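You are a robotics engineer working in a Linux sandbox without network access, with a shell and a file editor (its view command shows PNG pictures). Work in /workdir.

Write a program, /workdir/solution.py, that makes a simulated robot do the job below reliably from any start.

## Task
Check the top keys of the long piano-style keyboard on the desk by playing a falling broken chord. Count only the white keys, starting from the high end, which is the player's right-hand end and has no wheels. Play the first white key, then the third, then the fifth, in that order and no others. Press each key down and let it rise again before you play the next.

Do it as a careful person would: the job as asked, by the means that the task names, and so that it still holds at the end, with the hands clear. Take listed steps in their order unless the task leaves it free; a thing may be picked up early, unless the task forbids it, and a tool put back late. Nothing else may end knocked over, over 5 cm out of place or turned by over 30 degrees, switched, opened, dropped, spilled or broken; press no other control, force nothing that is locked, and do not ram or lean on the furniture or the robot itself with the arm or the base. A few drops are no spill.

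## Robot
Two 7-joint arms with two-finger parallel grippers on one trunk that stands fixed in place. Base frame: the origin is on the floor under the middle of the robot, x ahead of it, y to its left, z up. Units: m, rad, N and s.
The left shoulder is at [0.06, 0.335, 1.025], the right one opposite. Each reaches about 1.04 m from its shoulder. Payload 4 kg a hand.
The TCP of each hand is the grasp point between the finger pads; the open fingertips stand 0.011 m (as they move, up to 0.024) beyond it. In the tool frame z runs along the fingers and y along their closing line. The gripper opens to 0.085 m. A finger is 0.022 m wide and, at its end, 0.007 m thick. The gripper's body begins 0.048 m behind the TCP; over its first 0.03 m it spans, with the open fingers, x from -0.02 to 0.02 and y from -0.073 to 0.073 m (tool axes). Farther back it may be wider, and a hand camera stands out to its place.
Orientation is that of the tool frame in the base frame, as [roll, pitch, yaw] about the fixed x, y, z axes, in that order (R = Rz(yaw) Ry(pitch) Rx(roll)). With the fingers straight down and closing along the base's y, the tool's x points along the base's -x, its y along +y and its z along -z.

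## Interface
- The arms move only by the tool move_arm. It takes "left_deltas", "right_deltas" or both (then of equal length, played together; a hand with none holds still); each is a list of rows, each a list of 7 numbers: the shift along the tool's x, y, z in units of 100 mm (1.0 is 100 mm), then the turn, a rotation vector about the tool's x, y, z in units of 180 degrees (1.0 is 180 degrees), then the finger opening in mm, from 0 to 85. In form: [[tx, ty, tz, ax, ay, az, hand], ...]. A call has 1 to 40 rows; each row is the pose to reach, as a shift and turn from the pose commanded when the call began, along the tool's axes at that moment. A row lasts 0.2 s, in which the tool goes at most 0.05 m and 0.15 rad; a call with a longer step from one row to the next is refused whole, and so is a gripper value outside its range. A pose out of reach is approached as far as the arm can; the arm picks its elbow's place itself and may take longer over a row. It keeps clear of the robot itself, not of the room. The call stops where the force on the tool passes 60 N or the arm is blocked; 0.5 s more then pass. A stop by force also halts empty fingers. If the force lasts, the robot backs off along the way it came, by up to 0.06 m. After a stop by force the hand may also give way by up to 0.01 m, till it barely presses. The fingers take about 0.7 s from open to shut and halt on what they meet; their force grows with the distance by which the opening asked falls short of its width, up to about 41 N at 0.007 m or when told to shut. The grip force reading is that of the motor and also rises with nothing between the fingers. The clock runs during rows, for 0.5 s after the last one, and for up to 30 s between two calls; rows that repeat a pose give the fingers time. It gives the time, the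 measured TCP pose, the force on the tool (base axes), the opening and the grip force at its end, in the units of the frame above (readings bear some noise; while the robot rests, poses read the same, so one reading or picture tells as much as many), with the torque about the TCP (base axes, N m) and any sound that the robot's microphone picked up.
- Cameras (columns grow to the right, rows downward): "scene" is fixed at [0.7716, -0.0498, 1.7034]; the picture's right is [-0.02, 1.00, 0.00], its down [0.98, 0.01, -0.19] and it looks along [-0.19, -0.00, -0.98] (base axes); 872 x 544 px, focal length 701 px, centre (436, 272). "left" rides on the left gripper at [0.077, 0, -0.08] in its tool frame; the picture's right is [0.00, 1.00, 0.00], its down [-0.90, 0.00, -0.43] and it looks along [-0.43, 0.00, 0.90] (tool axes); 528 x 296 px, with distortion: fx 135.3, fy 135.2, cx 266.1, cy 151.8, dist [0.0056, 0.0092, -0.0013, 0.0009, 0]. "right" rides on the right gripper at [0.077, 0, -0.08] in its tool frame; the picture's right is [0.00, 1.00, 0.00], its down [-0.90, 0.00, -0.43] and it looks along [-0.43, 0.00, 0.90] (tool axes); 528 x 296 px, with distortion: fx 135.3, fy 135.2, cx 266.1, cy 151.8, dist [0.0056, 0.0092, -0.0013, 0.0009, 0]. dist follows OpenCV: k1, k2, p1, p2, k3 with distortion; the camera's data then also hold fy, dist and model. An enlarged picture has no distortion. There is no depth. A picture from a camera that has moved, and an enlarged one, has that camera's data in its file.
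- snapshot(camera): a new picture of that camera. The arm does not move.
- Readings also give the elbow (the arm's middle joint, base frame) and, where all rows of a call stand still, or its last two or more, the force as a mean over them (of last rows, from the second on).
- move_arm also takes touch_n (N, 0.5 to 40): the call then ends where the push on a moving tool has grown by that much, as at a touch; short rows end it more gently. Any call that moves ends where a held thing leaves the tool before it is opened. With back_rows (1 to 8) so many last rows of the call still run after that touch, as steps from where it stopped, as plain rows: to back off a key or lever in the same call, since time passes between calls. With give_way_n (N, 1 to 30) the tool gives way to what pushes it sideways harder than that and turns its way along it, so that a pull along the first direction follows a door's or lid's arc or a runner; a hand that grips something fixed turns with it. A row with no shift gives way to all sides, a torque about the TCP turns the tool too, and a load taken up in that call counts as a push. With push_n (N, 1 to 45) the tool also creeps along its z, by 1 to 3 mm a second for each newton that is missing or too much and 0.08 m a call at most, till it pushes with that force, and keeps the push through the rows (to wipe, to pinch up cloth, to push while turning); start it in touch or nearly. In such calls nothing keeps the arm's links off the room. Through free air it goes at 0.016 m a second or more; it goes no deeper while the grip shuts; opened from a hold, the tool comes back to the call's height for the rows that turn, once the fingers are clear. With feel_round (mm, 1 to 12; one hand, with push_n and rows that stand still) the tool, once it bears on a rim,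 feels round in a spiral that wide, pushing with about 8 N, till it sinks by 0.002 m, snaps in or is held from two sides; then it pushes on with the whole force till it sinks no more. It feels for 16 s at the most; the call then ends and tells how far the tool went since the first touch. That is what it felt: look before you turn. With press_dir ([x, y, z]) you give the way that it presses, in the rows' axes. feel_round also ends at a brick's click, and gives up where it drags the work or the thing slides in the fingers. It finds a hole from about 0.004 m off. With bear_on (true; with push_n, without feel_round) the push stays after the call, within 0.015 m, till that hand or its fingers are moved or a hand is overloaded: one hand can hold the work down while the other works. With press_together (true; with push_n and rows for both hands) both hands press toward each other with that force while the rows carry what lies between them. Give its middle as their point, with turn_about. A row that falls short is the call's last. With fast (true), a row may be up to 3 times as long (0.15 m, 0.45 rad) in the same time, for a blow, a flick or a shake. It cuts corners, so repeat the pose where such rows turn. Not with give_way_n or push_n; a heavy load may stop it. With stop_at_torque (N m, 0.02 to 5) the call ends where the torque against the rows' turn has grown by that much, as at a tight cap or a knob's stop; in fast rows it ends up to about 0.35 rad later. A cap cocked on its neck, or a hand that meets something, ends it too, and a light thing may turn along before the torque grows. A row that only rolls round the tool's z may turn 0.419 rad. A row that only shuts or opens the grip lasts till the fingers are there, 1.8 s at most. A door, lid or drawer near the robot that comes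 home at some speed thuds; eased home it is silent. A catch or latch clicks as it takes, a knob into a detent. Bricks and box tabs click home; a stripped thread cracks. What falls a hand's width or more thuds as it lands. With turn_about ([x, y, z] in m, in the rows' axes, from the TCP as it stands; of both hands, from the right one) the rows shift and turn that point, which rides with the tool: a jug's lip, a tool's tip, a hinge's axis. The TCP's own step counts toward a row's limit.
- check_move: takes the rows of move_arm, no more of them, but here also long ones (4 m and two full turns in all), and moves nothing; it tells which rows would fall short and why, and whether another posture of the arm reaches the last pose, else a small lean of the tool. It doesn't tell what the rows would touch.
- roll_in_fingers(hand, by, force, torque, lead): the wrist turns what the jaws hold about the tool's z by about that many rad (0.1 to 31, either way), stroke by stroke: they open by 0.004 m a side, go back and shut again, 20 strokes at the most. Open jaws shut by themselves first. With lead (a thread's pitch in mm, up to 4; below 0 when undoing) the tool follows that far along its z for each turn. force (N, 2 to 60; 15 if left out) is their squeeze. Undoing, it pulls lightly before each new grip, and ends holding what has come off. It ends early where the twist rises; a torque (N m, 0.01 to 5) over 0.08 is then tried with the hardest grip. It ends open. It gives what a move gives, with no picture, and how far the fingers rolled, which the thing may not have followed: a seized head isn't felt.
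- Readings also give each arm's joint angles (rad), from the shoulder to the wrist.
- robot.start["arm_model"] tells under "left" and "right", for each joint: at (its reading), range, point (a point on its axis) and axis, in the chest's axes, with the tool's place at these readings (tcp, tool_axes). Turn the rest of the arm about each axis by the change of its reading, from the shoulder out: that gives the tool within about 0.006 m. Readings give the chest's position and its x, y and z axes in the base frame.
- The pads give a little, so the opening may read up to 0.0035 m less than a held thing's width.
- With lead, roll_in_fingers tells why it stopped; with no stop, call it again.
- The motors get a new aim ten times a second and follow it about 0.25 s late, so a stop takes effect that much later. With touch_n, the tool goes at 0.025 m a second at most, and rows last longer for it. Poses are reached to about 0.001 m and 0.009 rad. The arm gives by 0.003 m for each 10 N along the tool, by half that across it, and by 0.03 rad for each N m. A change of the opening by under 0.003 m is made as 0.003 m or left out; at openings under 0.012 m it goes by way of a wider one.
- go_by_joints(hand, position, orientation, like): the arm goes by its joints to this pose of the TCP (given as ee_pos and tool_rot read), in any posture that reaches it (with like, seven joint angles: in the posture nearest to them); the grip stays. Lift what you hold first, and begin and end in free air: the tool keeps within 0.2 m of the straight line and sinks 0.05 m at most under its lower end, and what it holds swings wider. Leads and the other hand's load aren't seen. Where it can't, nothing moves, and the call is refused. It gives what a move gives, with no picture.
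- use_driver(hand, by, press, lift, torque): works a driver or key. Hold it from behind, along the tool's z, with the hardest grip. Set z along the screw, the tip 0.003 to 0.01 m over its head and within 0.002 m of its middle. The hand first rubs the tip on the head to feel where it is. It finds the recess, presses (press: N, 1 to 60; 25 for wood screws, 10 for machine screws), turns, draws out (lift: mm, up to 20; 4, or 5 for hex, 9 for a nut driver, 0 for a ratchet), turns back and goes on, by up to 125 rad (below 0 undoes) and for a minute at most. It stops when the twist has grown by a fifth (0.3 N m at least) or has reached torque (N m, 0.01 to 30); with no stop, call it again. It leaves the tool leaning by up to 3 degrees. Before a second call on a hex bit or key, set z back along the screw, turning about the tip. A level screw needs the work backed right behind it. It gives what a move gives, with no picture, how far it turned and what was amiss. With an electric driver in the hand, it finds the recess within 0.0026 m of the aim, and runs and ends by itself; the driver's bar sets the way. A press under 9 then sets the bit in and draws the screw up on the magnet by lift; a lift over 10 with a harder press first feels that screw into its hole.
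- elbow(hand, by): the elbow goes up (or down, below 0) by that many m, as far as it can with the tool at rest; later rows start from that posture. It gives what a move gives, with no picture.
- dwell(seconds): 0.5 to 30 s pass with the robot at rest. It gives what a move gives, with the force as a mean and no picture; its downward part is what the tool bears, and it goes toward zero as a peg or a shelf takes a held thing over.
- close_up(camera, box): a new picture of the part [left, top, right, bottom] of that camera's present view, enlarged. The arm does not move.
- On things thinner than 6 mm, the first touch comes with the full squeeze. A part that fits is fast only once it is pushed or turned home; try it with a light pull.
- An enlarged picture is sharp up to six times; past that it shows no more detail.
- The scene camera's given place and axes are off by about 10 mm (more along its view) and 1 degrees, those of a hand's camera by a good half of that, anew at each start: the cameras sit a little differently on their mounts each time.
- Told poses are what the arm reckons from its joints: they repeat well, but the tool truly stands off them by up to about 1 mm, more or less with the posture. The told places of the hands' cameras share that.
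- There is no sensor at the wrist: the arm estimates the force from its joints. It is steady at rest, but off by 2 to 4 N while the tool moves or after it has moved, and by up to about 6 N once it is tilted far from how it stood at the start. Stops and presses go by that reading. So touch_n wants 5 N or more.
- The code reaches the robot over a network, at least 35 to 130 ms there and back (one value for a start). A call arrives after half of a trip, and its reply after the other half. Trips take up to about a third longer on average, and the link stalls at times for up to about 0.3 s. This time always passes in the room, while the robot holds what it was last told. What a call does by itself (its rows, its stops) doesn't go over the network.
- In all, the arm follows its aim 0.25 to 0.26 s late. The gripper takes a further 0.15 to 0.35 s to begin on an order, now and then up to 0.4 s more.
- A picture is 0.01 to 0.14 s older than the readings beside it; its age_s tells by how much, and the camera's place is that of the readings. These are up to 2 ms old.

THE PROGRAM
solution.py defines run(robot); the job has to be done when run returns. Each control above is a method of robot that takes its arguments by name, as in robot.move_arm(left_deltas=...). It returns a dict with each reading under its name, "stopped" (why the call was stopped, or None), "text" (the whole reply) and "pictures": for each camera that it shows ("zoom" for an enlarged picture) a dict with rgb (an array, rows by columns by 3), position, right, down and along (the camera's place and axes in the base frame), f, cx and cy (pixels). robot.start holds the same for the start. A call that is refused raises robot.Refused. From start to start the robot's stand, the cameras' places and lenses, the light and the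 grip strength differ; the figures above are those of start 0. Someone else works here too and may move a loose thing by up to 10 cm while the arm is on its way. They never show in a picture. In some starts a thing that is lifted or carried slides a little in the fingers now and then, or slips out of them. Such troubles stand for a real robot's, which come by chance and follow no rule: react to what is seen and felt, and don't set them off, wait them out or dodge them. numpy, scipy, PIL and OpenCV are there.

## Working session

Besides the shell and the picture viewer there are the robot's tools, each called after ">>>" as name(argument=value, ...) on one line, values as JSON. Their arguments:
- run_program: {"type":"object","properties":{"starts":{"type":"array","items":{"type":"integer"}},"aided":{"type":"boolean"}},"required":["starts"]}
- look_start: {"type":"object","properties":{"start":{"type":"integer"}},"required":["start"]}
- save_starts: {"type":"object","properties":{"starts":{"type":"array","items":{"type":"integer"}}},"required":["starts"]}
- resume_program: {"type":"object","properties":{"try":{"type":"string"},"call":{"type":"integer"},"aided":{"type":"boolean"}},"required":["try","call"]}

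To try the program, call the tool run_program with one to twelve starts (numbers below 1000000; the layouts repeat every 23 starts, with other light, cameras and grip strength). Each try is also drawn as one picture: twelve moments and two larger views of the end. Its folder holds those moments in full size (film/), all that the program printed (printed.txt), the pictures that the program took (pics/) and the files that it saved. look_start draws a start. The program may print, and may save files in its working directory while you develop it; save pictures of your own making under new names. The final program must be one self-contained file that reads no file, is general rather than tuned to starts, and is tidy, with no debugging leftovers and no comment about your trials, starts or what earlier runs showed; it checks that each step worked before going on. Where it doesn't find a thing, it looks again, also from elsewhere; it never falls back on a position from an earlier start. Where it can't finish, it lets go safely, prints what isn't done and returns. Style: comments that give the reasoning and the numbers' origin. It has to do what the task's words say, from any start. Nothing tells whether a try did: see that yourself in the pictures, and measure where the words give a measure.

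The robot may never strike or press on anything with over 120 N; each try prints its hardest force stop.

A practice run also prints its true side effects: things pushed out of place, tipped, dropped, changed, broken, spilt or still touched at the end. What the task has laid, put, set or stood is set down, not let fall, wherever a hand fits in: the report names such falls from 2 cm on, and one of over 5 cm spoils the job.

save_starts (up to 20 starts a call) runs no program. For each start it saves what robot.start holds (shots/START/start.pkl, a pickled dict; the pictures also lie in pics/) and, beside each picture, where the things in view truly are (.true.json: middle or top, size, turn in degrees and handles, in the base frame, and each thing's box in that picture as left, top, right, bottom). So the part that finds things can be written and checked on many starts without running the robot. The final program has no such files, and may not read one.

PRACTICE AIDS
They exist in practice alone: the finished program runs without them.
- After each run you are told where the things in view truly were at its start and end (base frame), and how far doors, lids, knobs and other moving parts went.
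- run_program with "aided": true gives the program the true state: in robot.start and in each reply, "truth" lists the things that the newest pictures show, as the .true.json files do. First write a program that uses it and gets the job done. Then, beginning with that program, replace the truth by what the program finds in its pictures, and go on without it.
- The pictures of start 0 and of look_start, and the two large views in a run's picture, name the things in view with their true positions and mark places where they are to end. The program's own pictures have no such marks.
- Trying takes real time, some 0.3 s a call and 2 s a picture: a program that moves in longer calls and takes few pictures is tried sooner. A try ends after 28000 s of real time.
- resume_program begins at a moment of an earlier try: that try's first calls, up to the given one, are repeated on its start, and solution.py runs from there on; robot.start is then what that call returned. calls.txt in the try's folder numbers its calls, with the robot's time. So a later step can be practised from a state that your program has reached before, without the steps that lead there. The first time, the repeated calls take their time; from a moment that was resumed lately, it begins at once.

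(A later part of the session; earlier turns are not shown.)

View /tmp/sheet0.png

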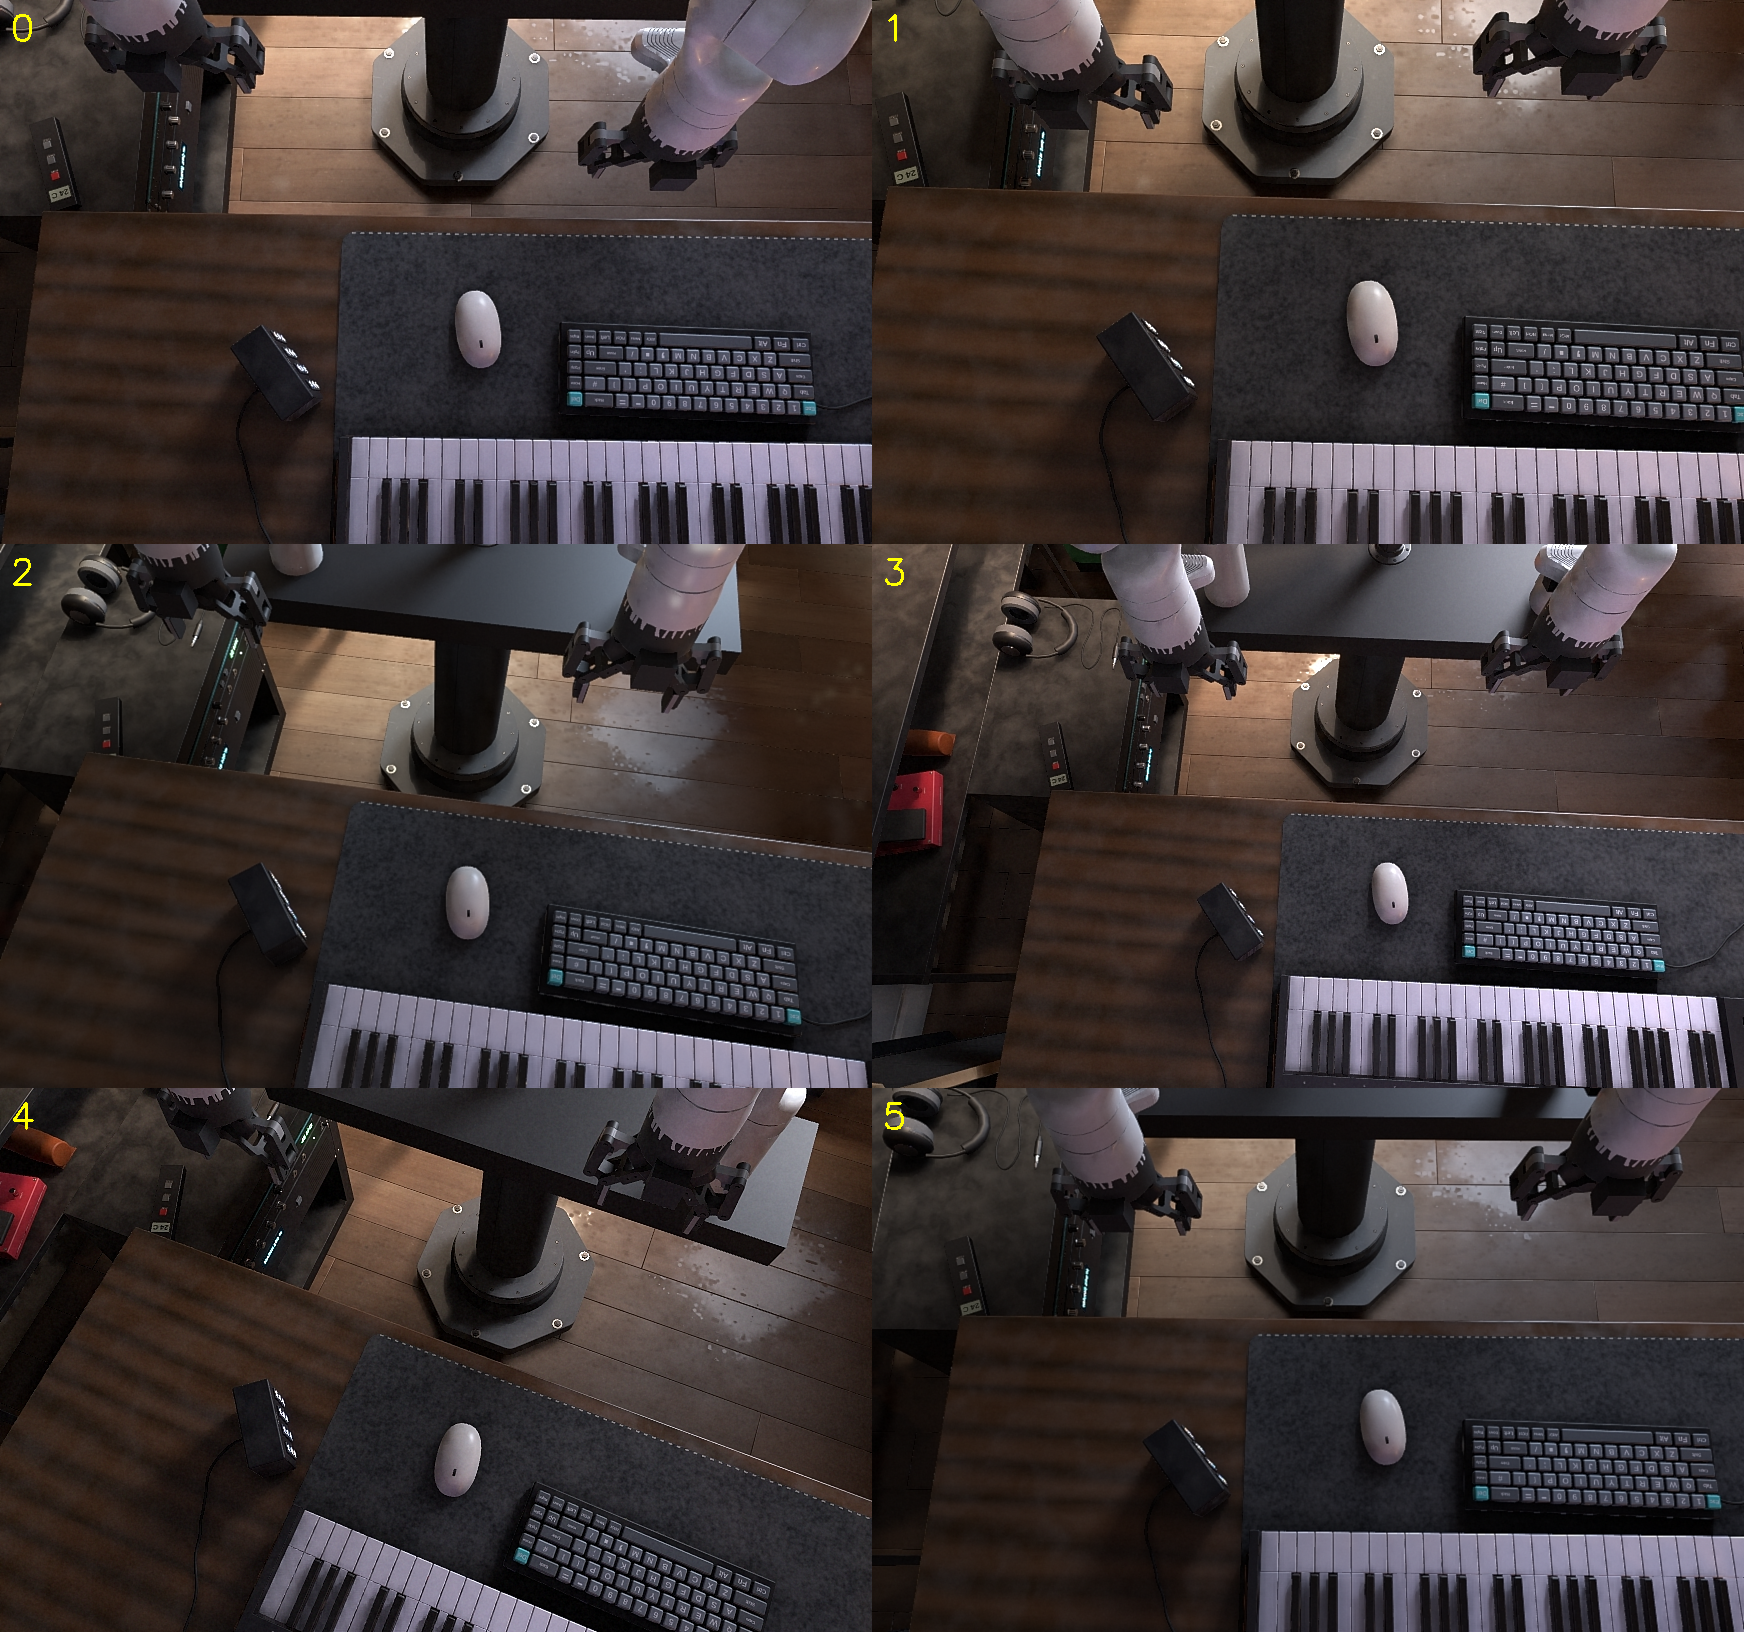

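View /tmp/sheet1.png

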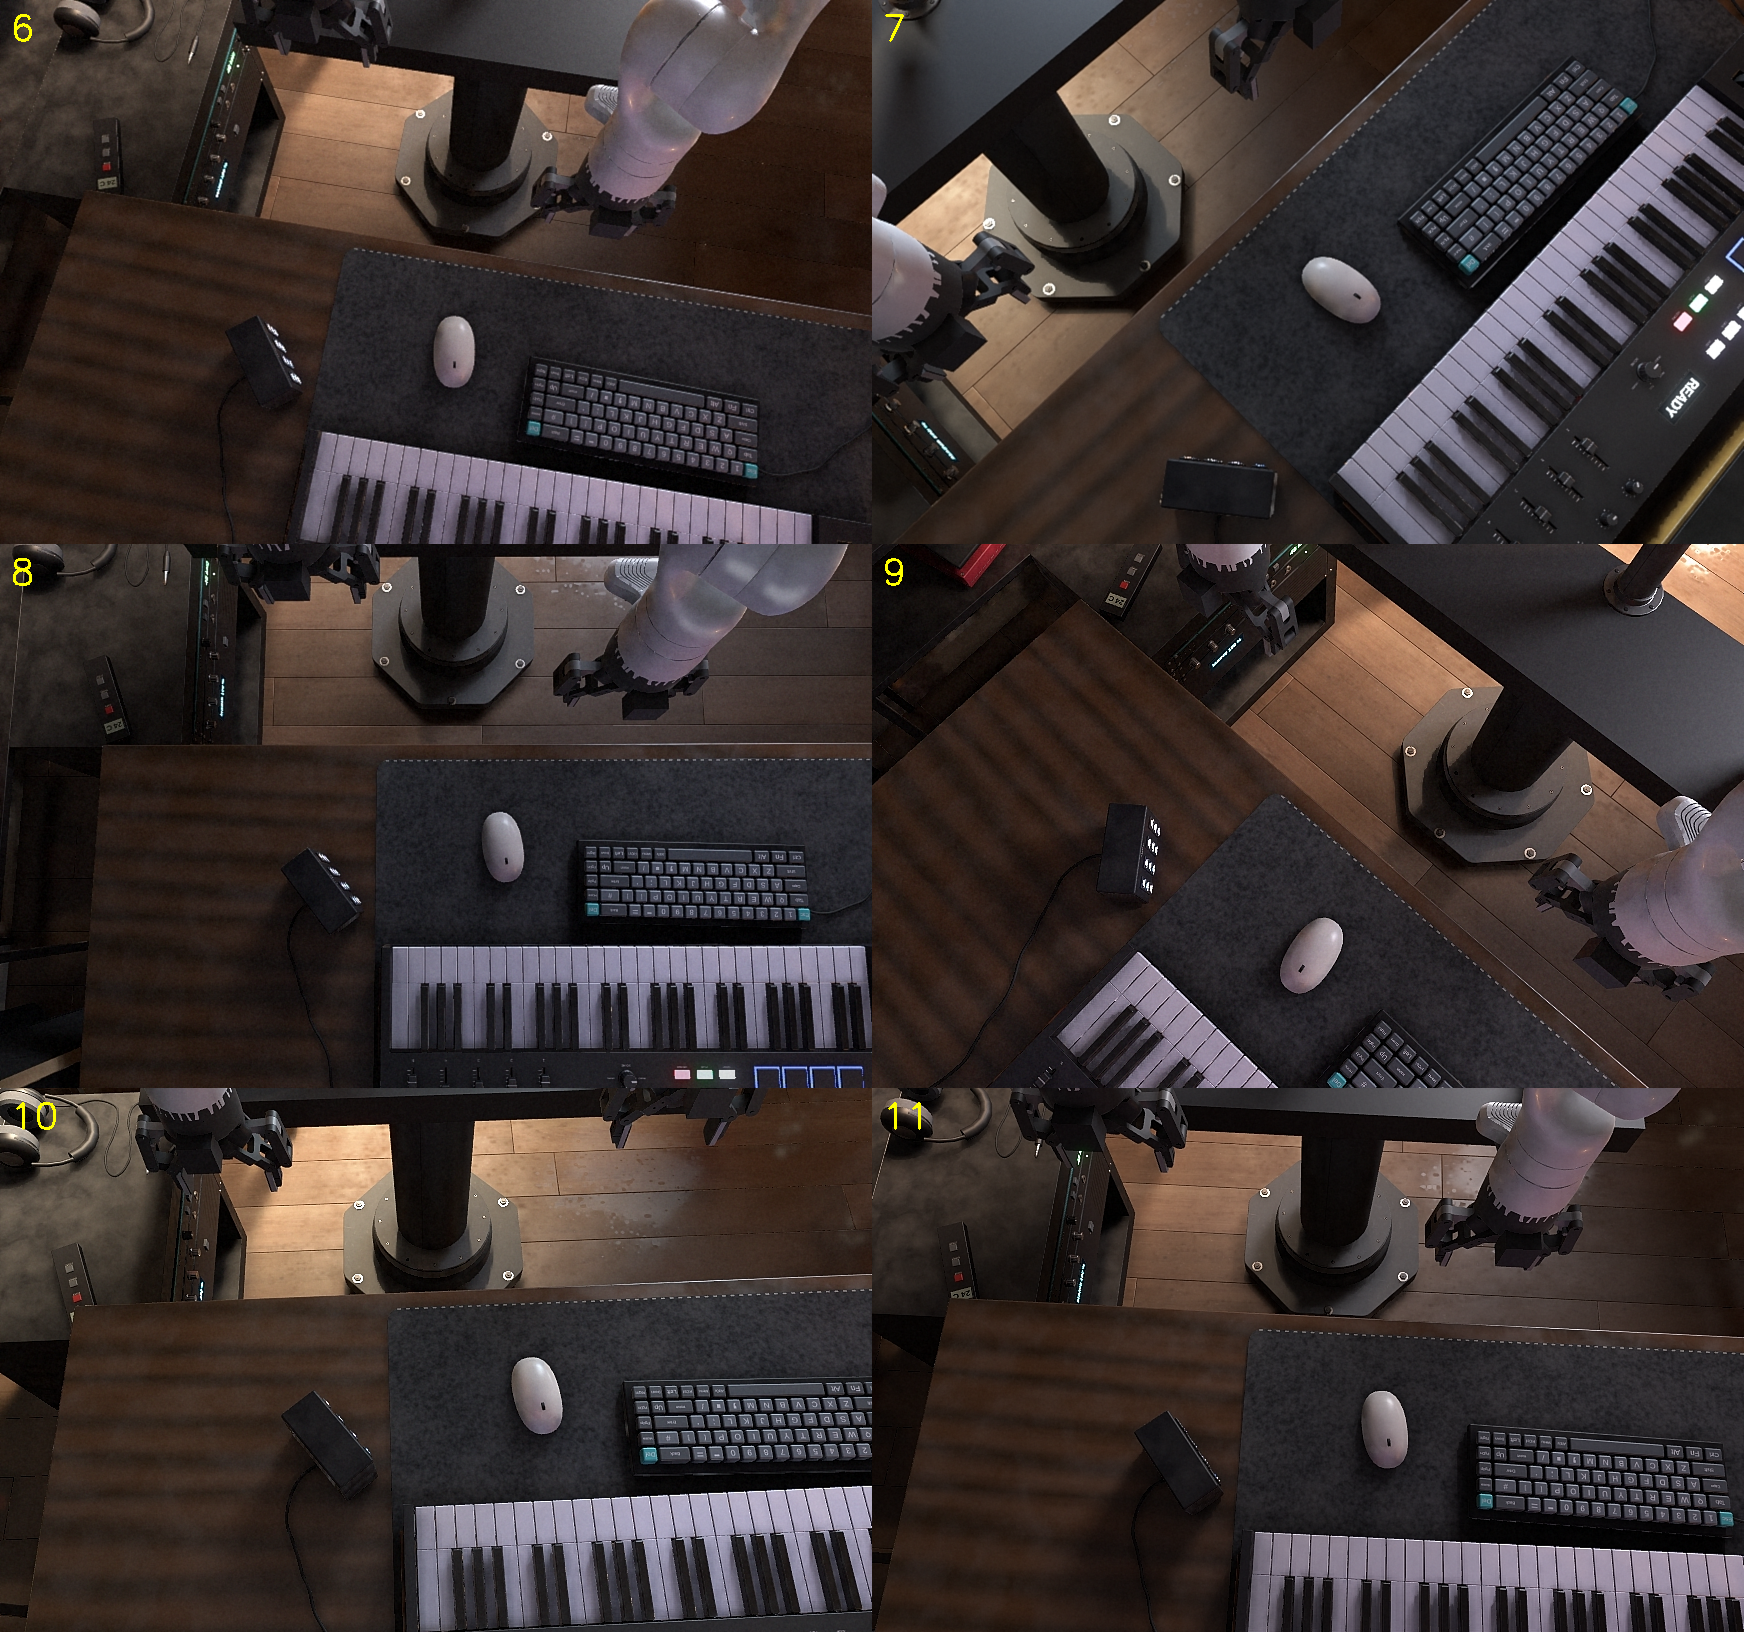

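View /tmp/sheet2.png

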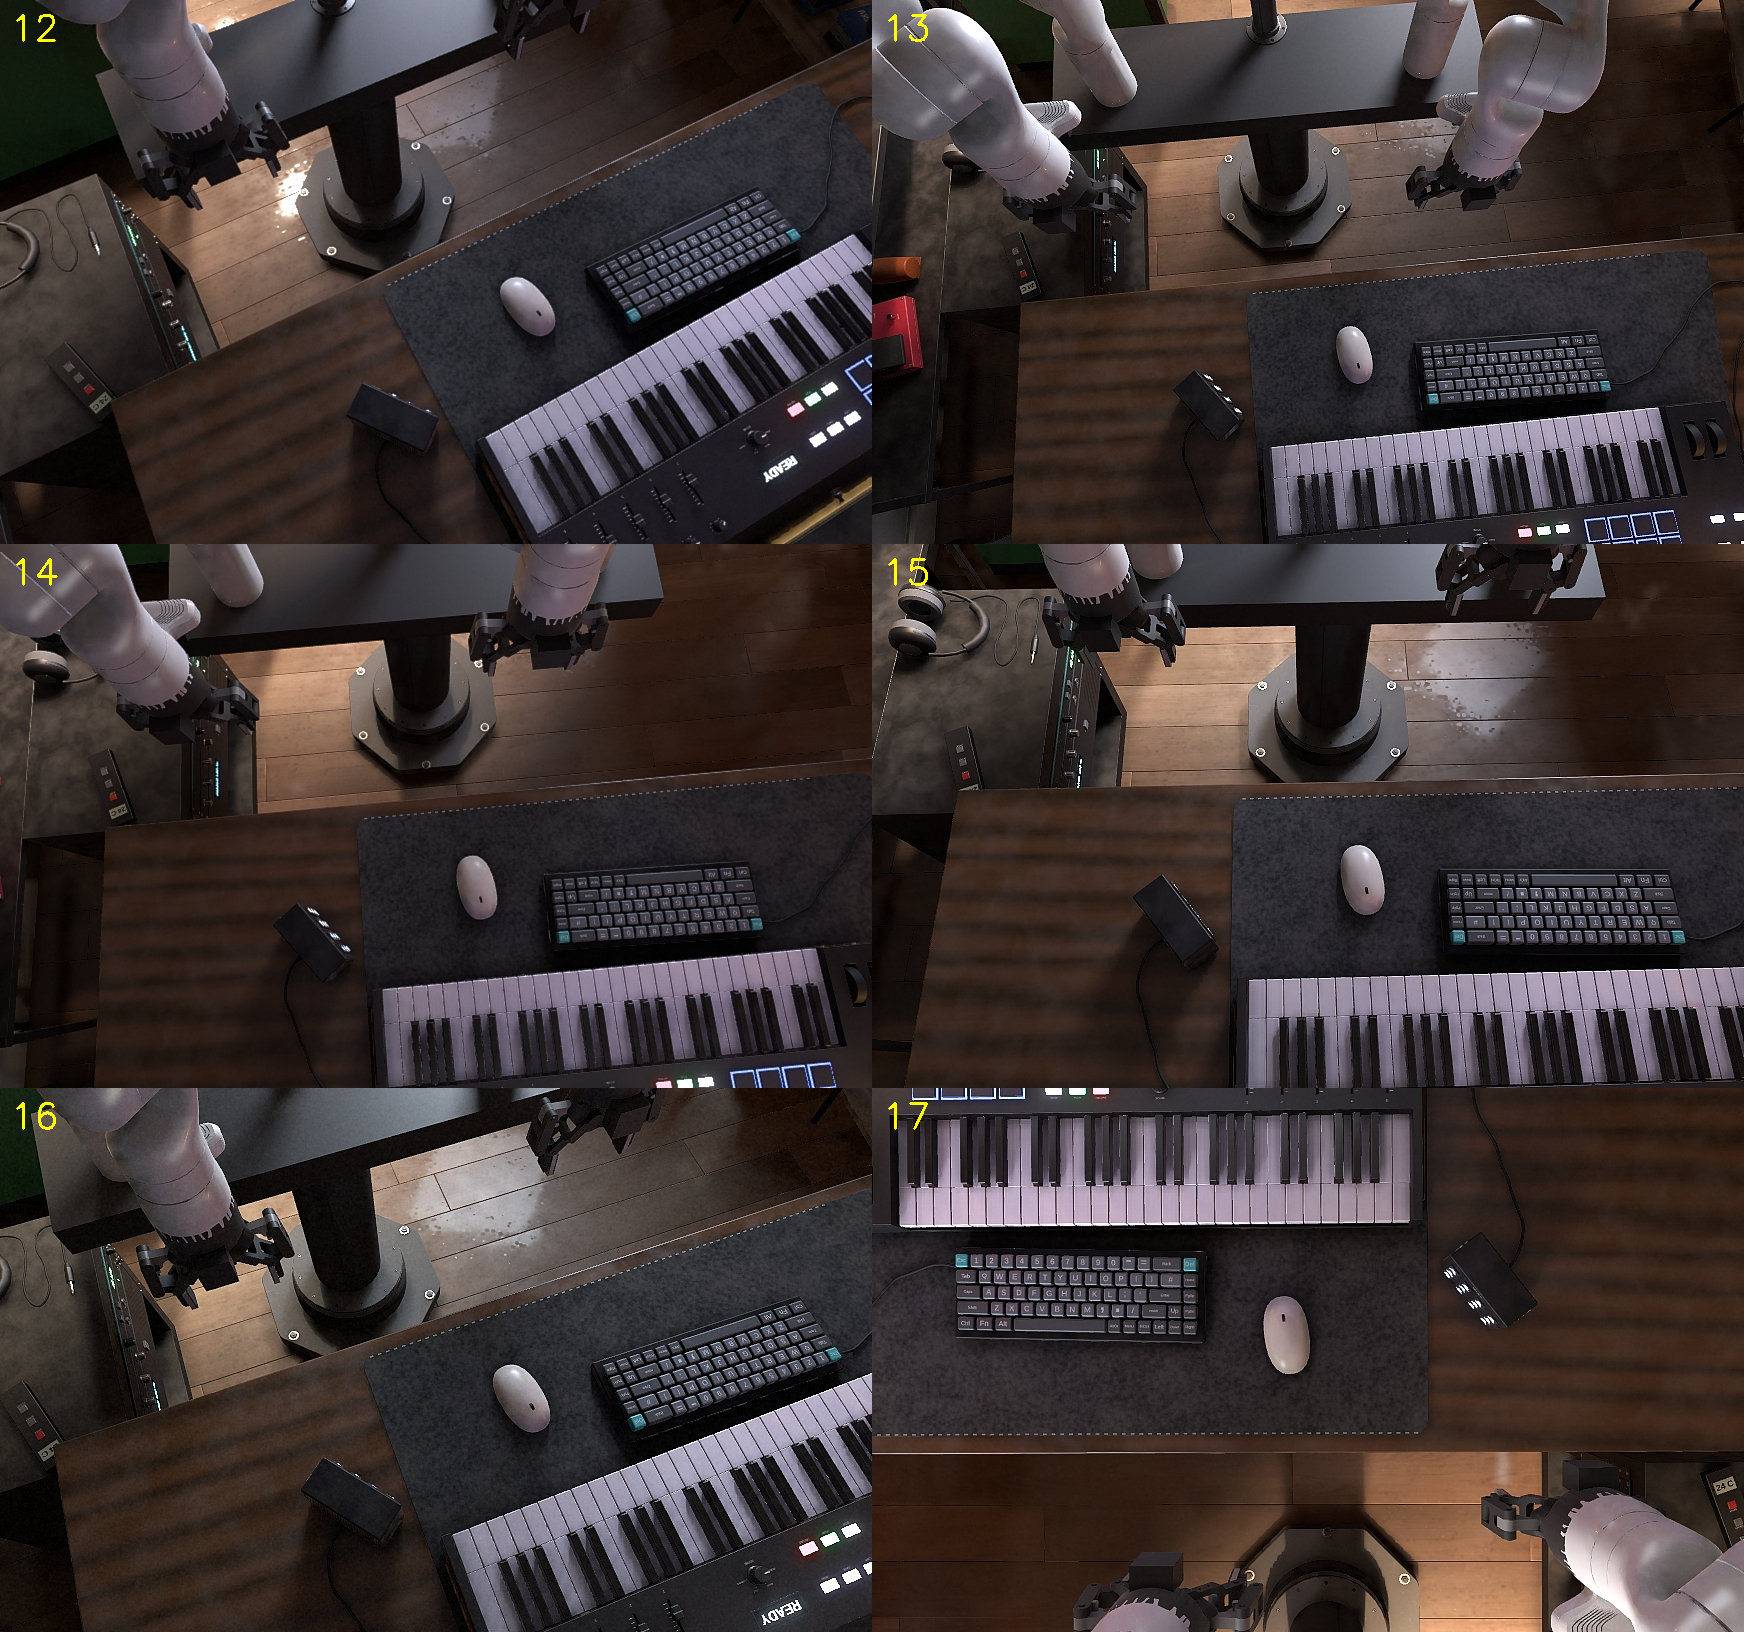

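View /tmp/sheet3.png

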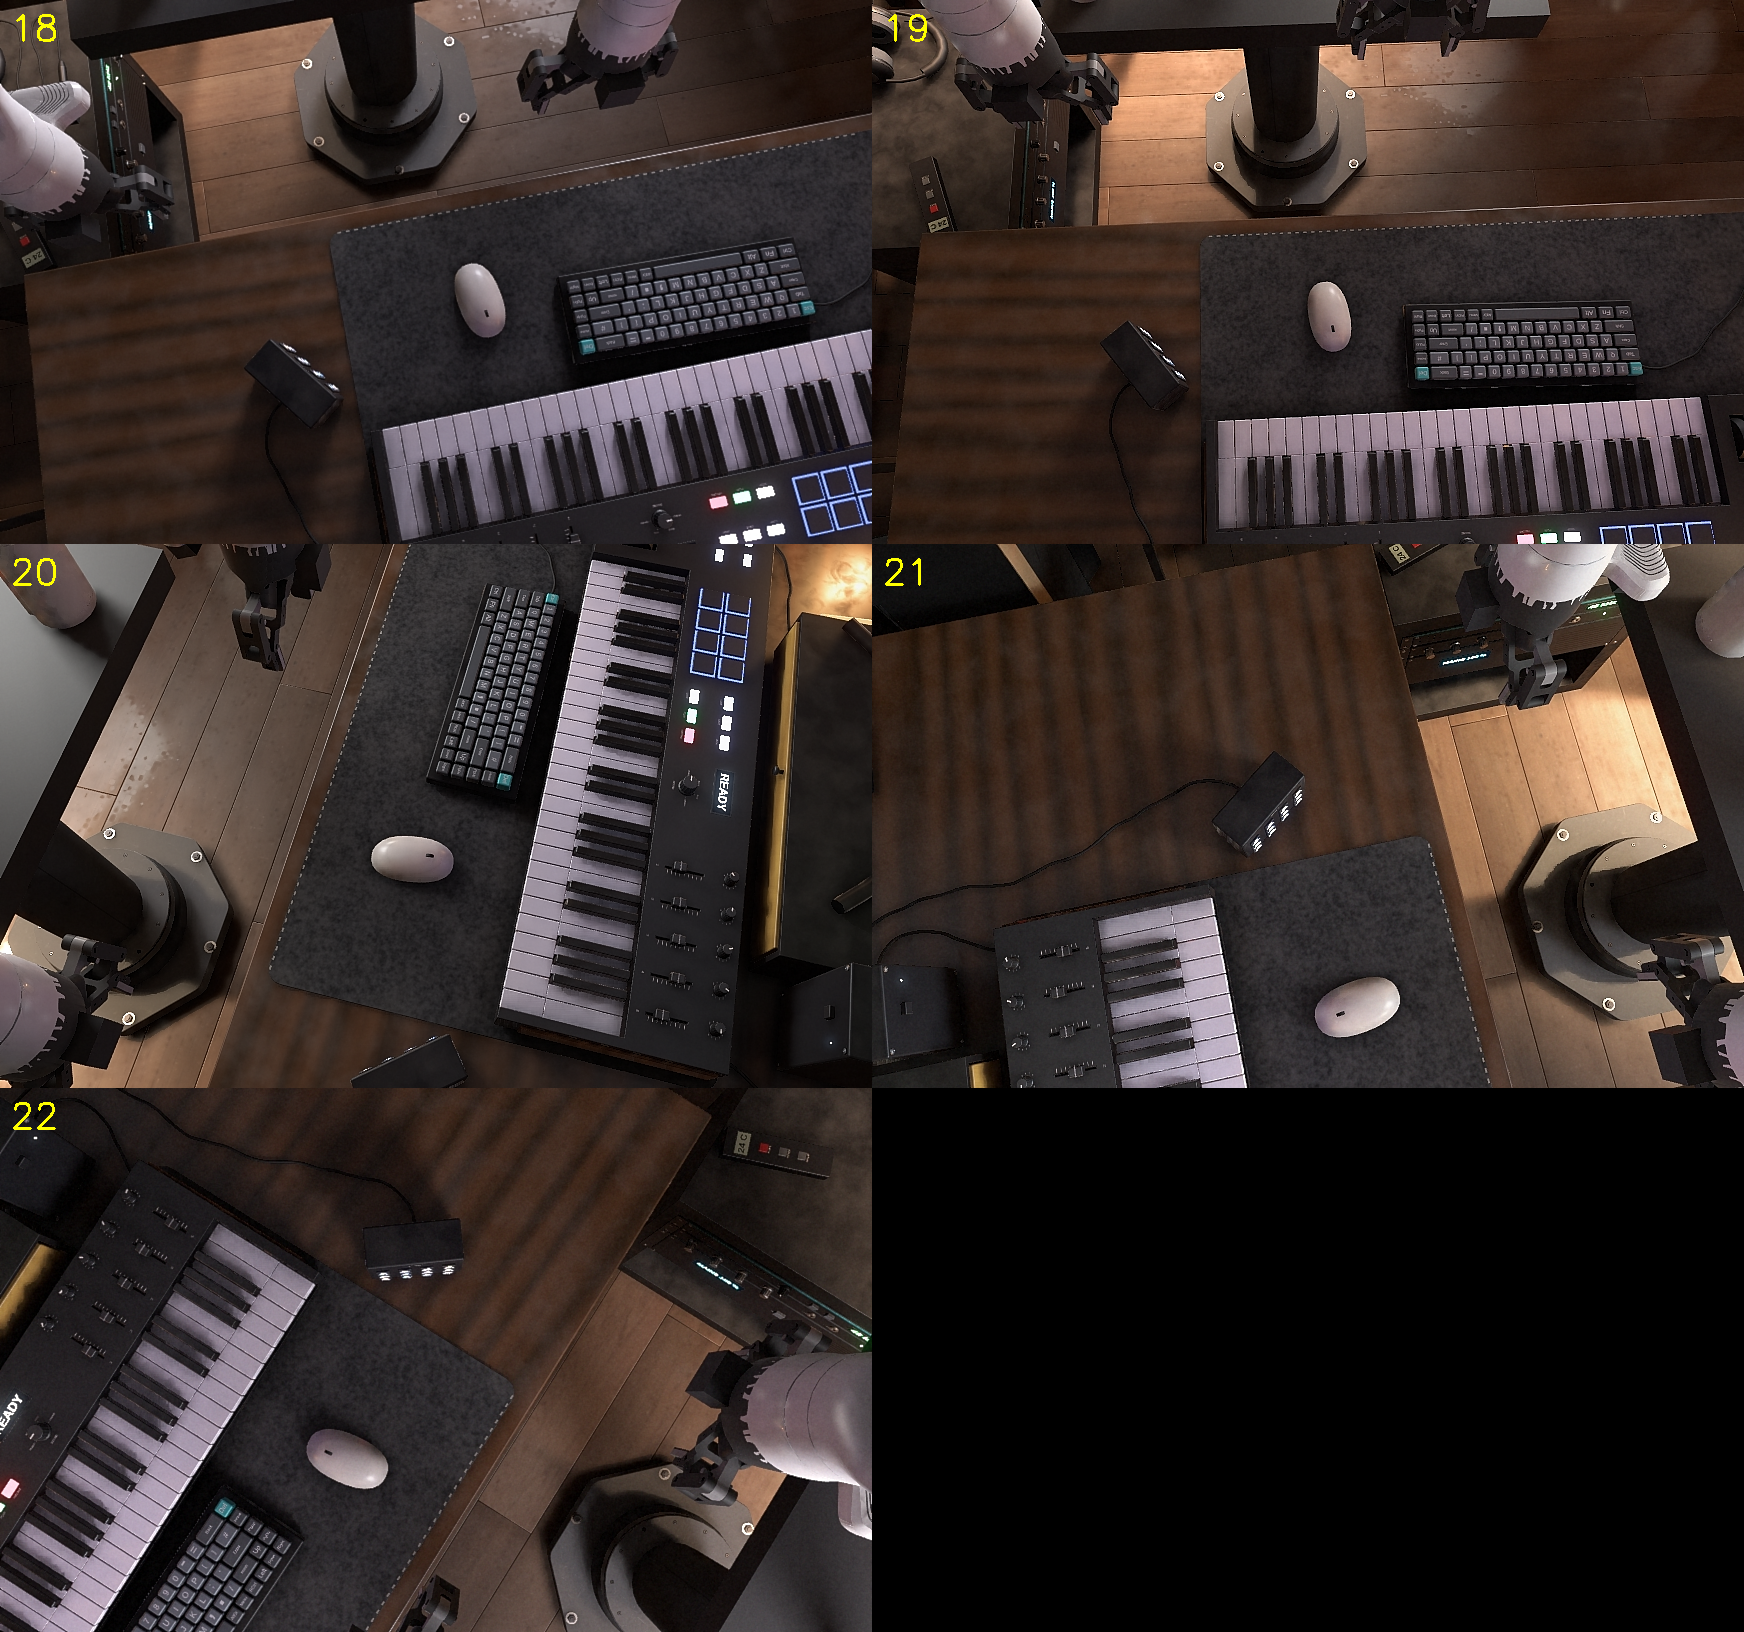

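```bash
cd /workdir; cat > solution.py <<'E'
import numpy as np, cv2, pickle
from scipy.spatial.transform import Rotation as Rot

def pose(r,h):
    return np.array(r[h+'_ee_pos']), Rot.from_euler('xyz', r[h+'_tool_rot']).as_matrix()
def rows_to(r,h,p,R,op,step=0.04,astep=0.12):
    p0,R0=pose(r,h)
    d=R0.T@(p-p0); w=Rot.from_matrix(R0.T@R).as_rotvec()
    n=int(max(1,np.ceil(np.linalg.norm(d)/step),np.ceil(np.linalg.norm(w)/astep)))
    return [[*(d*10*k/n),*(w/np.pi*k/n),op] for k in range(1,n+1)]
def tool(th):
    z=np.array([np.sin(th),0,-np.cos(th)]); x=np.array([np.cos(th),0,np.sin(th)])
    return np.column_stack([x,np.cross(z,x),z])
def run(robot):
    r=robot.start
    keys={t['name'][:2]:np.array(t['handles'][0]) for t in r['truth'] if 'piano' in t['name']}
    print(keys)
    p,R=pose(r,'left')
    r=robot.move_arm(left_deltas=rows_to(r,'left',np.array([0.42,0.38,1.08]),R,85))
    print(r['text']); print(r.keys(), r['pictures'].keys())
    r=robot.move_arm(right_deltas=[[0,0,0,0,0,-k/8,0] for k in range(1,9)])
    print(r['text'])
    for th in (20,30,35,40,45):
        R=tool(np.radians(th))
        for k in ('C6','F5'):
            for dz in (0.015,0.1):
                c=robot.check_move(right_deltas=rows_to(r,'right',keys[k]+[-0.008,0,dz],R,0))
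                print(th,k,dz,c['text'])
    R=tool(np.radians(40))
    out=[]
    def shot(name):
        a=robot.snapshot(camera='right')
        b=robot.close_up(camera='right',box=[166,110,366,260])
        out.append((name,a,b))
    r=robot.move_arm(right_deltas=rows_to(r,'right',keys['A5']+[-0.05,0,0.15],R,0)); print(r['text']); shot('far')
    tipoff=R@np.array([-0.011,0,0.024])
    for k in ('C6','A5','F5'):
        r=robot.move_arm(right_deltas=rows_to(r,'right',keys[k]+[0,0,0.015]-tipoff,R,0,step=0.02)); print(r['text']); shot(k+'hover')
        r=robot.move_arm(right_deltas=rows_to(r,'right',keys[k]+[0,0,-0.02]-tipoff,R,0,step=0.0015),touch_n=7); print(r['text']); shot(k+'down')
        s=robot.snapshot(camera='scene'); print(s['text'])
        r=robot.move_arm(right_deltas=rows_to(r,'right',keys[k]+[0,0,0.015]-tipoff,R,0,step=0.01)); print(r['text'])
    r=robot.move_arm(right_deltas=rows_to(r,'right',keys['A5']+[-0.15,0,0.15],R,0)); print(r['text'])
    pickle.dump(out,open('out.pkl','wb'))
E
```

```text
(no output)
```

>>> run_program(starts=[20], aided=true)

```text
start 20: the program crashed; ended at 7 s after 29 calls; force stops 0; side effects: none; picture: runs/003_start20/film.png
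truly, at the start (base frame, m): C6 piano key middle [0.882, -0.095, 0.791], turned to -0.0 degrees (shut 0.0, open 3.0); A5 piano key middle [0.87, -0.049, 0.791], turned to -0.0 degrees (shut 0.0, open 3.0); F5 piano key middle [0.877, -0.002, 0.791], turned to -0.0 degrees (shut 0.0, open 3.0); shortcut pad solo button middle [0.688, -0.208, 0.806], slid to -0.0 (shut 0.0, open 0.002); Right typing key middle [0.68, 0.181, 0.775], slid to -0.0 (shut 0.0, open 0.004); Down typing key middle [0.681, 0.201, 0.775], slid to -0.0 (shut 0.0, open 0.004); shortcut pad mono button middle [0.688, -0.208, 0.786], slid to -0.0 (shut 0.0, open 0.002); Left typing key middle [0.681, 0.221, 0.775], slid to -0.0 (shut 0.0, open 0.004); shortcut pad mute button middle [0.708, -0.192, 0.806], slid to -0.0 (shut 0.0, open 0.002); RCtrl typing key middle [0.682, 0.241, 0.775], slid to -0.0 (shut 0.0, open 0.004); PgDn typing key middle [0.701, 0.181, 0.776], slid to -0.0 (shut 0.0, open 0.004); Up typing key middle [0.701, 0.201, 0.776], slid to -0.0 (shut 0.0, open 0.004); Menu typing key middle [0.682, 0.261, 0.775], slid to -0.0 (shut 0.0, open 0.004); RShift typing key middle [0.702, 0.228, 0.776], slid to -0.0 (shut 0.0, open 0.004); shortcut pad next button middle [0.688, -0.208, 0.766], slid to -0.0 (shut 0.0, open 0.002); AltGr typing key middle [0.683, 0.281, 0.775], slid to -0.0 (shut 0.0, open 0.004)
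truly, at the end (base frame, m): C6 piano key middle [0.882, -0.095, 0.791], turned to -0.0 degrees (shut 0.0, open 3.0); A5 piano key middle [0.87, -0.049, 0.791], turned to -0.0 degrees (shut 0.0, open 3.0); F5 piano key middle [0.877, -0.002, 0.791], turned to -0.0 degrees (shut 0.0, open 3.0); shortcut pad solo button middle [0.688, -0.208, 0.806], slid to -0.0 (shut 0.0, open 0.002); shortcut pad mono button middle [0.688, -0.208, 0.786], slid to -0.0 (shut 0.0, open 0.002); shortcut pad mute button middle [0.708, -0.192, 0.806], slid to -0.0 (shut 0.0, open 0.002); shortcut pad next button middle [0.688, -0.208, 0.766], slid to -0.0 (shut 0.0, open 0.002); shortcut pad new button middle [0.708, -0.192, 0.786], slid to -0.0 (shut 0.0, open 0.002); shortcut pad mark button middle [0.729, -0.176, 0.806], slid to -0.0 (shut 0.0, open 0.002); shortcut pad back button middle [0.708, -0.192, 0.766], slid to -0.0 (shut 0.0, open 0.002); shortcut pad middle [0.735, -0.205, 0.789], turned -142.0 degrees; shortcut pad bounce button middle [0.729, -0.176, 0.786], slid to -0.0 (shut 0.0, open 0.002); shortcut pad click button middle [0.749, -0.16, 0.806], slid to -0.0 (shut 0.0, open 0.002); shortcut pad zoom button middle [0.729, -0.176, 0.766], slid to -0.0 (shut 0.0, open 0.002); shortcut pad arm button middle [0.749, -0.16, 0.786], slid to -0.0 (shut 0.0, open 0.002); shortcut pad dim button middle [0.749, -0.16, 0.766], slid to -0.0 (shut 0.0, open 0.002)
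truly, parts that move: C6 piano key turns from 0 (shut) to 3 (open) degrees: -0 at the start, -0 to -0 on the way, -0 at the end; A5 piano key turns from 0 (shut) to 3 (open) degrees: -0 at the start, -0 to -0 on the way, -0 at the end; F5 piano key turns from 0 (shut) to 3 (open) degrees: -0 at the start, -0 to -0 on the way, -0 at the end; shortcut pad solo button slides from 0 (shut) to 2 (open) mm: -0 at the start, -0 to -0 on the way, -0 at the end; Right typing key slides from 0 (shut) to 4 (open) mm: -0 at the start, -0 to -0 on the way, -0 at the end; Down typing key slides from 0 (shut) to 4 (open) mm: -0 at the start, -0 to -0 on the way, -0 at the end; shortcut pad mono button slides from 0 (shut) to 2 (open) mm: -0 at the start, -0 to -0 on the way, -0 at the end; Left typing key slides from 0 (shut) to 4 (open) mm: -0 at the start, -0 to -0 on the way, -0 at the end
e_pos: [0.4199, 0.3793, 1.0808]
left_tool_rot: [-3.141, 0.002, -3.141]
left_ft_force: [-1.0, 0.7, -1.3]
left_wrist_torque: [-0.08, -0.13, -0.02]
left_opening: 0.0853
left_grip_force: 0.1
left_joint angles: [-0.934, 0.241, -1.0, 1.588, 0.206, 1.424, 3.058]
left_elbow: [0.11, 0.412, 1.4349]
right_ee_pos: [0.4813, -0.2472, 1.01]
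right_tool_rot: [-3.14, 0.0, -1.929]
right_ft_force: [0.5, -0.5, 0.6]
right_wrist_torque: [0.1, 0.0, 0.15]
right_opening: 0.0
right_grip_force: 22.1
right_joint angles: [-0.449, 1.23, -2.075, 1.567, 1.19, 2.044, 3.056]
right_elbow: [0.4089, -0.515, 1.171]
right hand out of reach, approached as far as the arm can: row 1 (row 1: joint 6, 7 at its end (1 is at the shoulder); short by 0.021 m and 0.105 rad)
right joints allow a turn about the tool's z of: [6.283, 0.0]
chest position: [0.0001, -0.0001, 1.0248]
chest axes: [[1.0, 0.0, 0.0], [0.0, 1.0, 0.0], [0.0, 0.0, 1.0]]
t: 6.8
left_ee_pos: [0.4199, 0.3793, 1.0808]
left_tool_rot: [-3.141, 0.002, -3.141]
left_ft_force: [-0.8, 0.9, -1.1]
left_wrist_torque: [-0.1, -0.09, -0.02]
left_opening: 0.0853
left_grip_force: 0.0
left_joint angles: [-0.934, 0.241, -1.0, 1.588, 0.206, 1.424, 3.058]
left_elbow: [0.11, 0.412, 1.4349]
right_ee_pos: [0.4819, -0.2463, 1.0101]
right_tool_rot: [-3.14, 0.0, -1.92]
right_ft_force: [-0.1, -0.5, 0.5]
right_wrist_torque: [0.01, -0.09, 0.11]
right_opening: 0.0
right_grip_force: 22.2
right_joint angles: [-0.445, 1.23, -2.075, 1.564, 1.192, 2.046, 3.065]
right_elbow: [0.4099, -0.5139, 1.17]
right hand out of reach, approached as far as the arm can: row 1 (row 1: joint 6, 7 at its end (1 is at the shoulder); short by 0.019 m and 0.087 rad)
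right joints allow a turn about the tool's z of: [6.283, 0.0]
chest position: [0.0001, -0.0001, 1.0248]
chest axes: [[1.0, 0.0, 0.0], [0.0, 1.0, 0.0], [0.0, 0.0, 1.0]]
Traceback (most recent call last):
  File "solution.py", line 39, in run
    r=robot.move_arm(right_deltas=rows_to(r,'right',keys[k]+[0,0,-0.02]-tipoff,R,0,step=0.0015),touch_n=7); print(r['text']); shot(k+'down')
Refused: the rows must be a list of 1 to 40 entries
```

```bash
cd /workdir; ls runs/003_start20 runs/003_start20/pics; head -c 5000 runs/003_start20/printed.txt; cat runs/003_start20/calls.txt | cut -c1-150 | head
```

```text
runs/003_start20:
calls.txt
film
film.png
pics
printed.txt
solution.py

runs/003_start20/pics:
000_left.json
000_left.png
000_right.json
000_right.png
000_scene.json
000_scene.png
025_right.json
025_right.png
026_zoom.json
026_zoom.png
028_right.json
028_right.png
029_zoom.json
029_zoom.png
{'C6': array([ 0.835, -0.095,  0.797]), 'A5': array([ 0.835, -0.049,  0.797]), 'F5': array([ 0.835, -0.004,  0.797])}
t: 2.1
left_ee_pos: [0.4197, 0.3796, 1.0809]
left_tool_rot: [-3.141, 0.002, -3.141]
left_ft_force: [0.3, 0.1, -0.4]
left_wrist_torque: [-0.06, -0.01, -0.08]
left_opening: 0.0853
left_grip_force: 0.1
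left_joint angles: [-0.939, 0.239, -1.004, 1.588, 0.204, 1.422, 3.061]
left_elbow: [0.1091, 0.411, 1.4351]
right_ee_pos: [0.4824, -0.249, 1.0113]
right_tool_rot: [3.141, -0.002, 3.14]
right_ft_force: [0.5, 0.6, -0.7]
right_wrist_torque: [-0.21, 0.0, 0.07]
right_opening: 0.0853
right_grip_force: 0.0
right_joint angles: [-0.426, 0.476, -0.932, 1.559, 0.389, 1.307, 2.583]
right_elbow: [0.2279, -0.4151, 1.4009]
left joints allow a turn about the tool's z of: [0.873, -6.283]
chest position: [0.0001, -0.0001, 1.0248]
chest axes: [[1.0, 0.0001, 0.0], [-0.0001, 1.0, 0.0], [0.0, 0.0, 1.0]]
dict_keys(['stopped', 'text', 't', 'left_ee_pos', 'left_tool_rot', 'left_ft_force', 'left_wrist_torque', 'left_opening', 'left_grip_force', 'left_joint angles', 'left_elbow', 'right_ee_pos', 'right_tool_rot', 'right_ft_force', 'right_wrist_torque', 'right_opening', 'right_grip_force', 'right_joint angles', 'right_elbow', "left joints allow a turn about the tool's z of", 'chest position', 'chest axes', 'truth', 'pictures']) dict_keys([])
t: 4.3
left_ee_pos: [0.4199, 0.3793, 1.0809]
left_tool_rot: [3.14, 0.002, -3.141]
left_ft_force: [-1.0, 0.7, -1.2]
left_wrist_torque: [-0.08, -0.12, -0.02]
left_opening: 0.0853
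left_grip_force: 0.1
left_joint angles: [-0.934, 0.241, -1.0, 1.588, 0.206, 1.424, 3.058]
left_elbow: [0.1101, 0.4112, 1.4351]
right_ee_pos: [0.4815, -0.2484, 1.0109]
right_tool_rot: [-3.14, 0.002, -1.929]
right_ft_force: [0.4, -0.6, 0.5]
right_wrist_torque: [-0.05, -0.05, 0.1]
right_opening: 0.0
right_grip_force: 22.6
right_joint angles: [-0.452, 1.23, -2.077, 1.566, 1.19, 2.047, 3.06]
right_elbow: [0.4089, -0.516, 1.171]
right hand out of reach, approached as far as the arm can: row 4 (row 4: joint 6, 7 at its end (1 is at the shoulder); short by 0.001 m and 0.349 rad)
right joints allow a turn about the tool's z of: [6.283, 0.0]
chest position: [0.0001, -0.0001, 1.0248]
chest axes: [[1.0, 0.0, 0.0], [0.0, 1.0, 0.0], [0.0, 0.0, 1.0]]
20 C6 0.015 right hand would fall short: row 1, 2, 3, 4, 5, 6, 7, 8, 9, 10, 11, 12, 13, 14, 15, 16, 17 (row 1: joint 6, 7 at its end (1 is at the shoulder); short by 0.024 m and 0.105 rad; another posture of the arm reaches the last pose)
20 C6 0.1 right hand would fall short: row 1, 2, 3, 4, 5, 6, 7, 8, 9, 10, 11, 12, 13, 14, 15, 16, 17 (row 1: joint 6, 7 at its end (1 is at the shoulder); short by 0.022 m and 0.105 rad; another posture of the arm reaches the last pose)
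20 F5 0.015 right hand would fall short: row 1, 2, 3, 4, 5, 6, 7, 8, 9, 10, 11, 12, 13, 14, 15, 16, 17 (row 1: joint 6, 7 at its end (1 is at the shoulder); short by 0.026 m and 0.105 rad; no clear posture reaches the last pose from here; it does with the tool turned by [0.175, -0.192, 0.07] rad about the base axes)
20 F5 0.1 right hand would fall short: row 1, 2, 3, 4, 5, 6, 7, 8, 9, 10, 11, 12, 13, 14, 15, 16, 17 (row 1: joint 6, 7 at its end (1 is at the shoulder); short by 0.024 m and 0.105 rad; no clear posture reaches the last pose from here; it does with the tool turned by [0.175, -0.192, 0.07] rad about the base axes)
30 C6 0.015 right hand would fall short: row 1, 2, 3, 4, 5, 6, 7, 8, 9, 10, 11, 12, 13, 14, 15, 16, 17 (row 1: joint 6, 7 at its end (1 is at the shoulder); short by 0.024 m and 0.105 rad; another posture of the arm reaches the last pose)
30 C6 0.1 right hand would fall short: row 1, 2, 3, 4, 5, 6, 7, 8, 9, 10, 11, 12, 13, 14, 15, 16, 17 (row 1: joint 6, 7 at its end (1 is at the shoulder); short by 0.022 m and 0.105 rad; another posture of the arm reaches the last pose)
30 F5 0.015 right hand would fall short: row 1, 2, 3, 4, 5, 6, 7, 8, 9, 10, 11, 12, 13, 14, 15, 16, 17 (row 1: joint 6, 7 at its end (1 is at the shoulder); short by 0.026 m and 0.105 rad; another posture of the arm reaches the last pose)
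30 F5 0.1 right hand would fall short: row 1, 2, 3, 4, 5, 6, 7, 8, 9, 10, 11, 12, 13, 14, 15, 16, 17 (row 1: joint 6, 7 at its end (1 is at the shoulder); short by 0.024 m and 0.105 rad; another posture of the arm reaches the last pose)
35 C6 0.015 right hand would fall short: row 1, 2, 3, 4, 5, 6, 7, 8, 9, 10, 11, 12, 13, 14, 15, 16, 17 (row 1: joint 6, 7 at its end (1 is at the shoulder); short by 0.024 m and 0.105 rad; another posture of the arm reaches the last pose)
35 C6 0.1 right hand would fall short: row 1, 2, 3, 4, 5, 6, 7, 8, 9, 10, 11, 12, 13, 14, 15, 16, 17 (row 1: joint 6, 7 at its end (1 is at the shoulder); short by 0.022 m and 0.105 rad; another posture of the arm reaches the last pose)
35 F5 0.015 right hand would fall short: row 1, 2, 3, 4, 5, 6, 7, 8, 9, 10, 11, 12, 13, 14, 15, 16, 17 (row 1: joint 6, 7 at its end (1 is at the shoulder); short by 0.026 m and 0.105 rad; anot1 2.1 s move_arm
2 4.3 s move_arm
3 4.3 s check_move
4 4.3 s check_move
5 4.4 s check_move
6 4.4 s check_move
7 4.5 s check_move
8 4.5 s check_move
9 4.6 s check_move
10 4.6 s check_move
```

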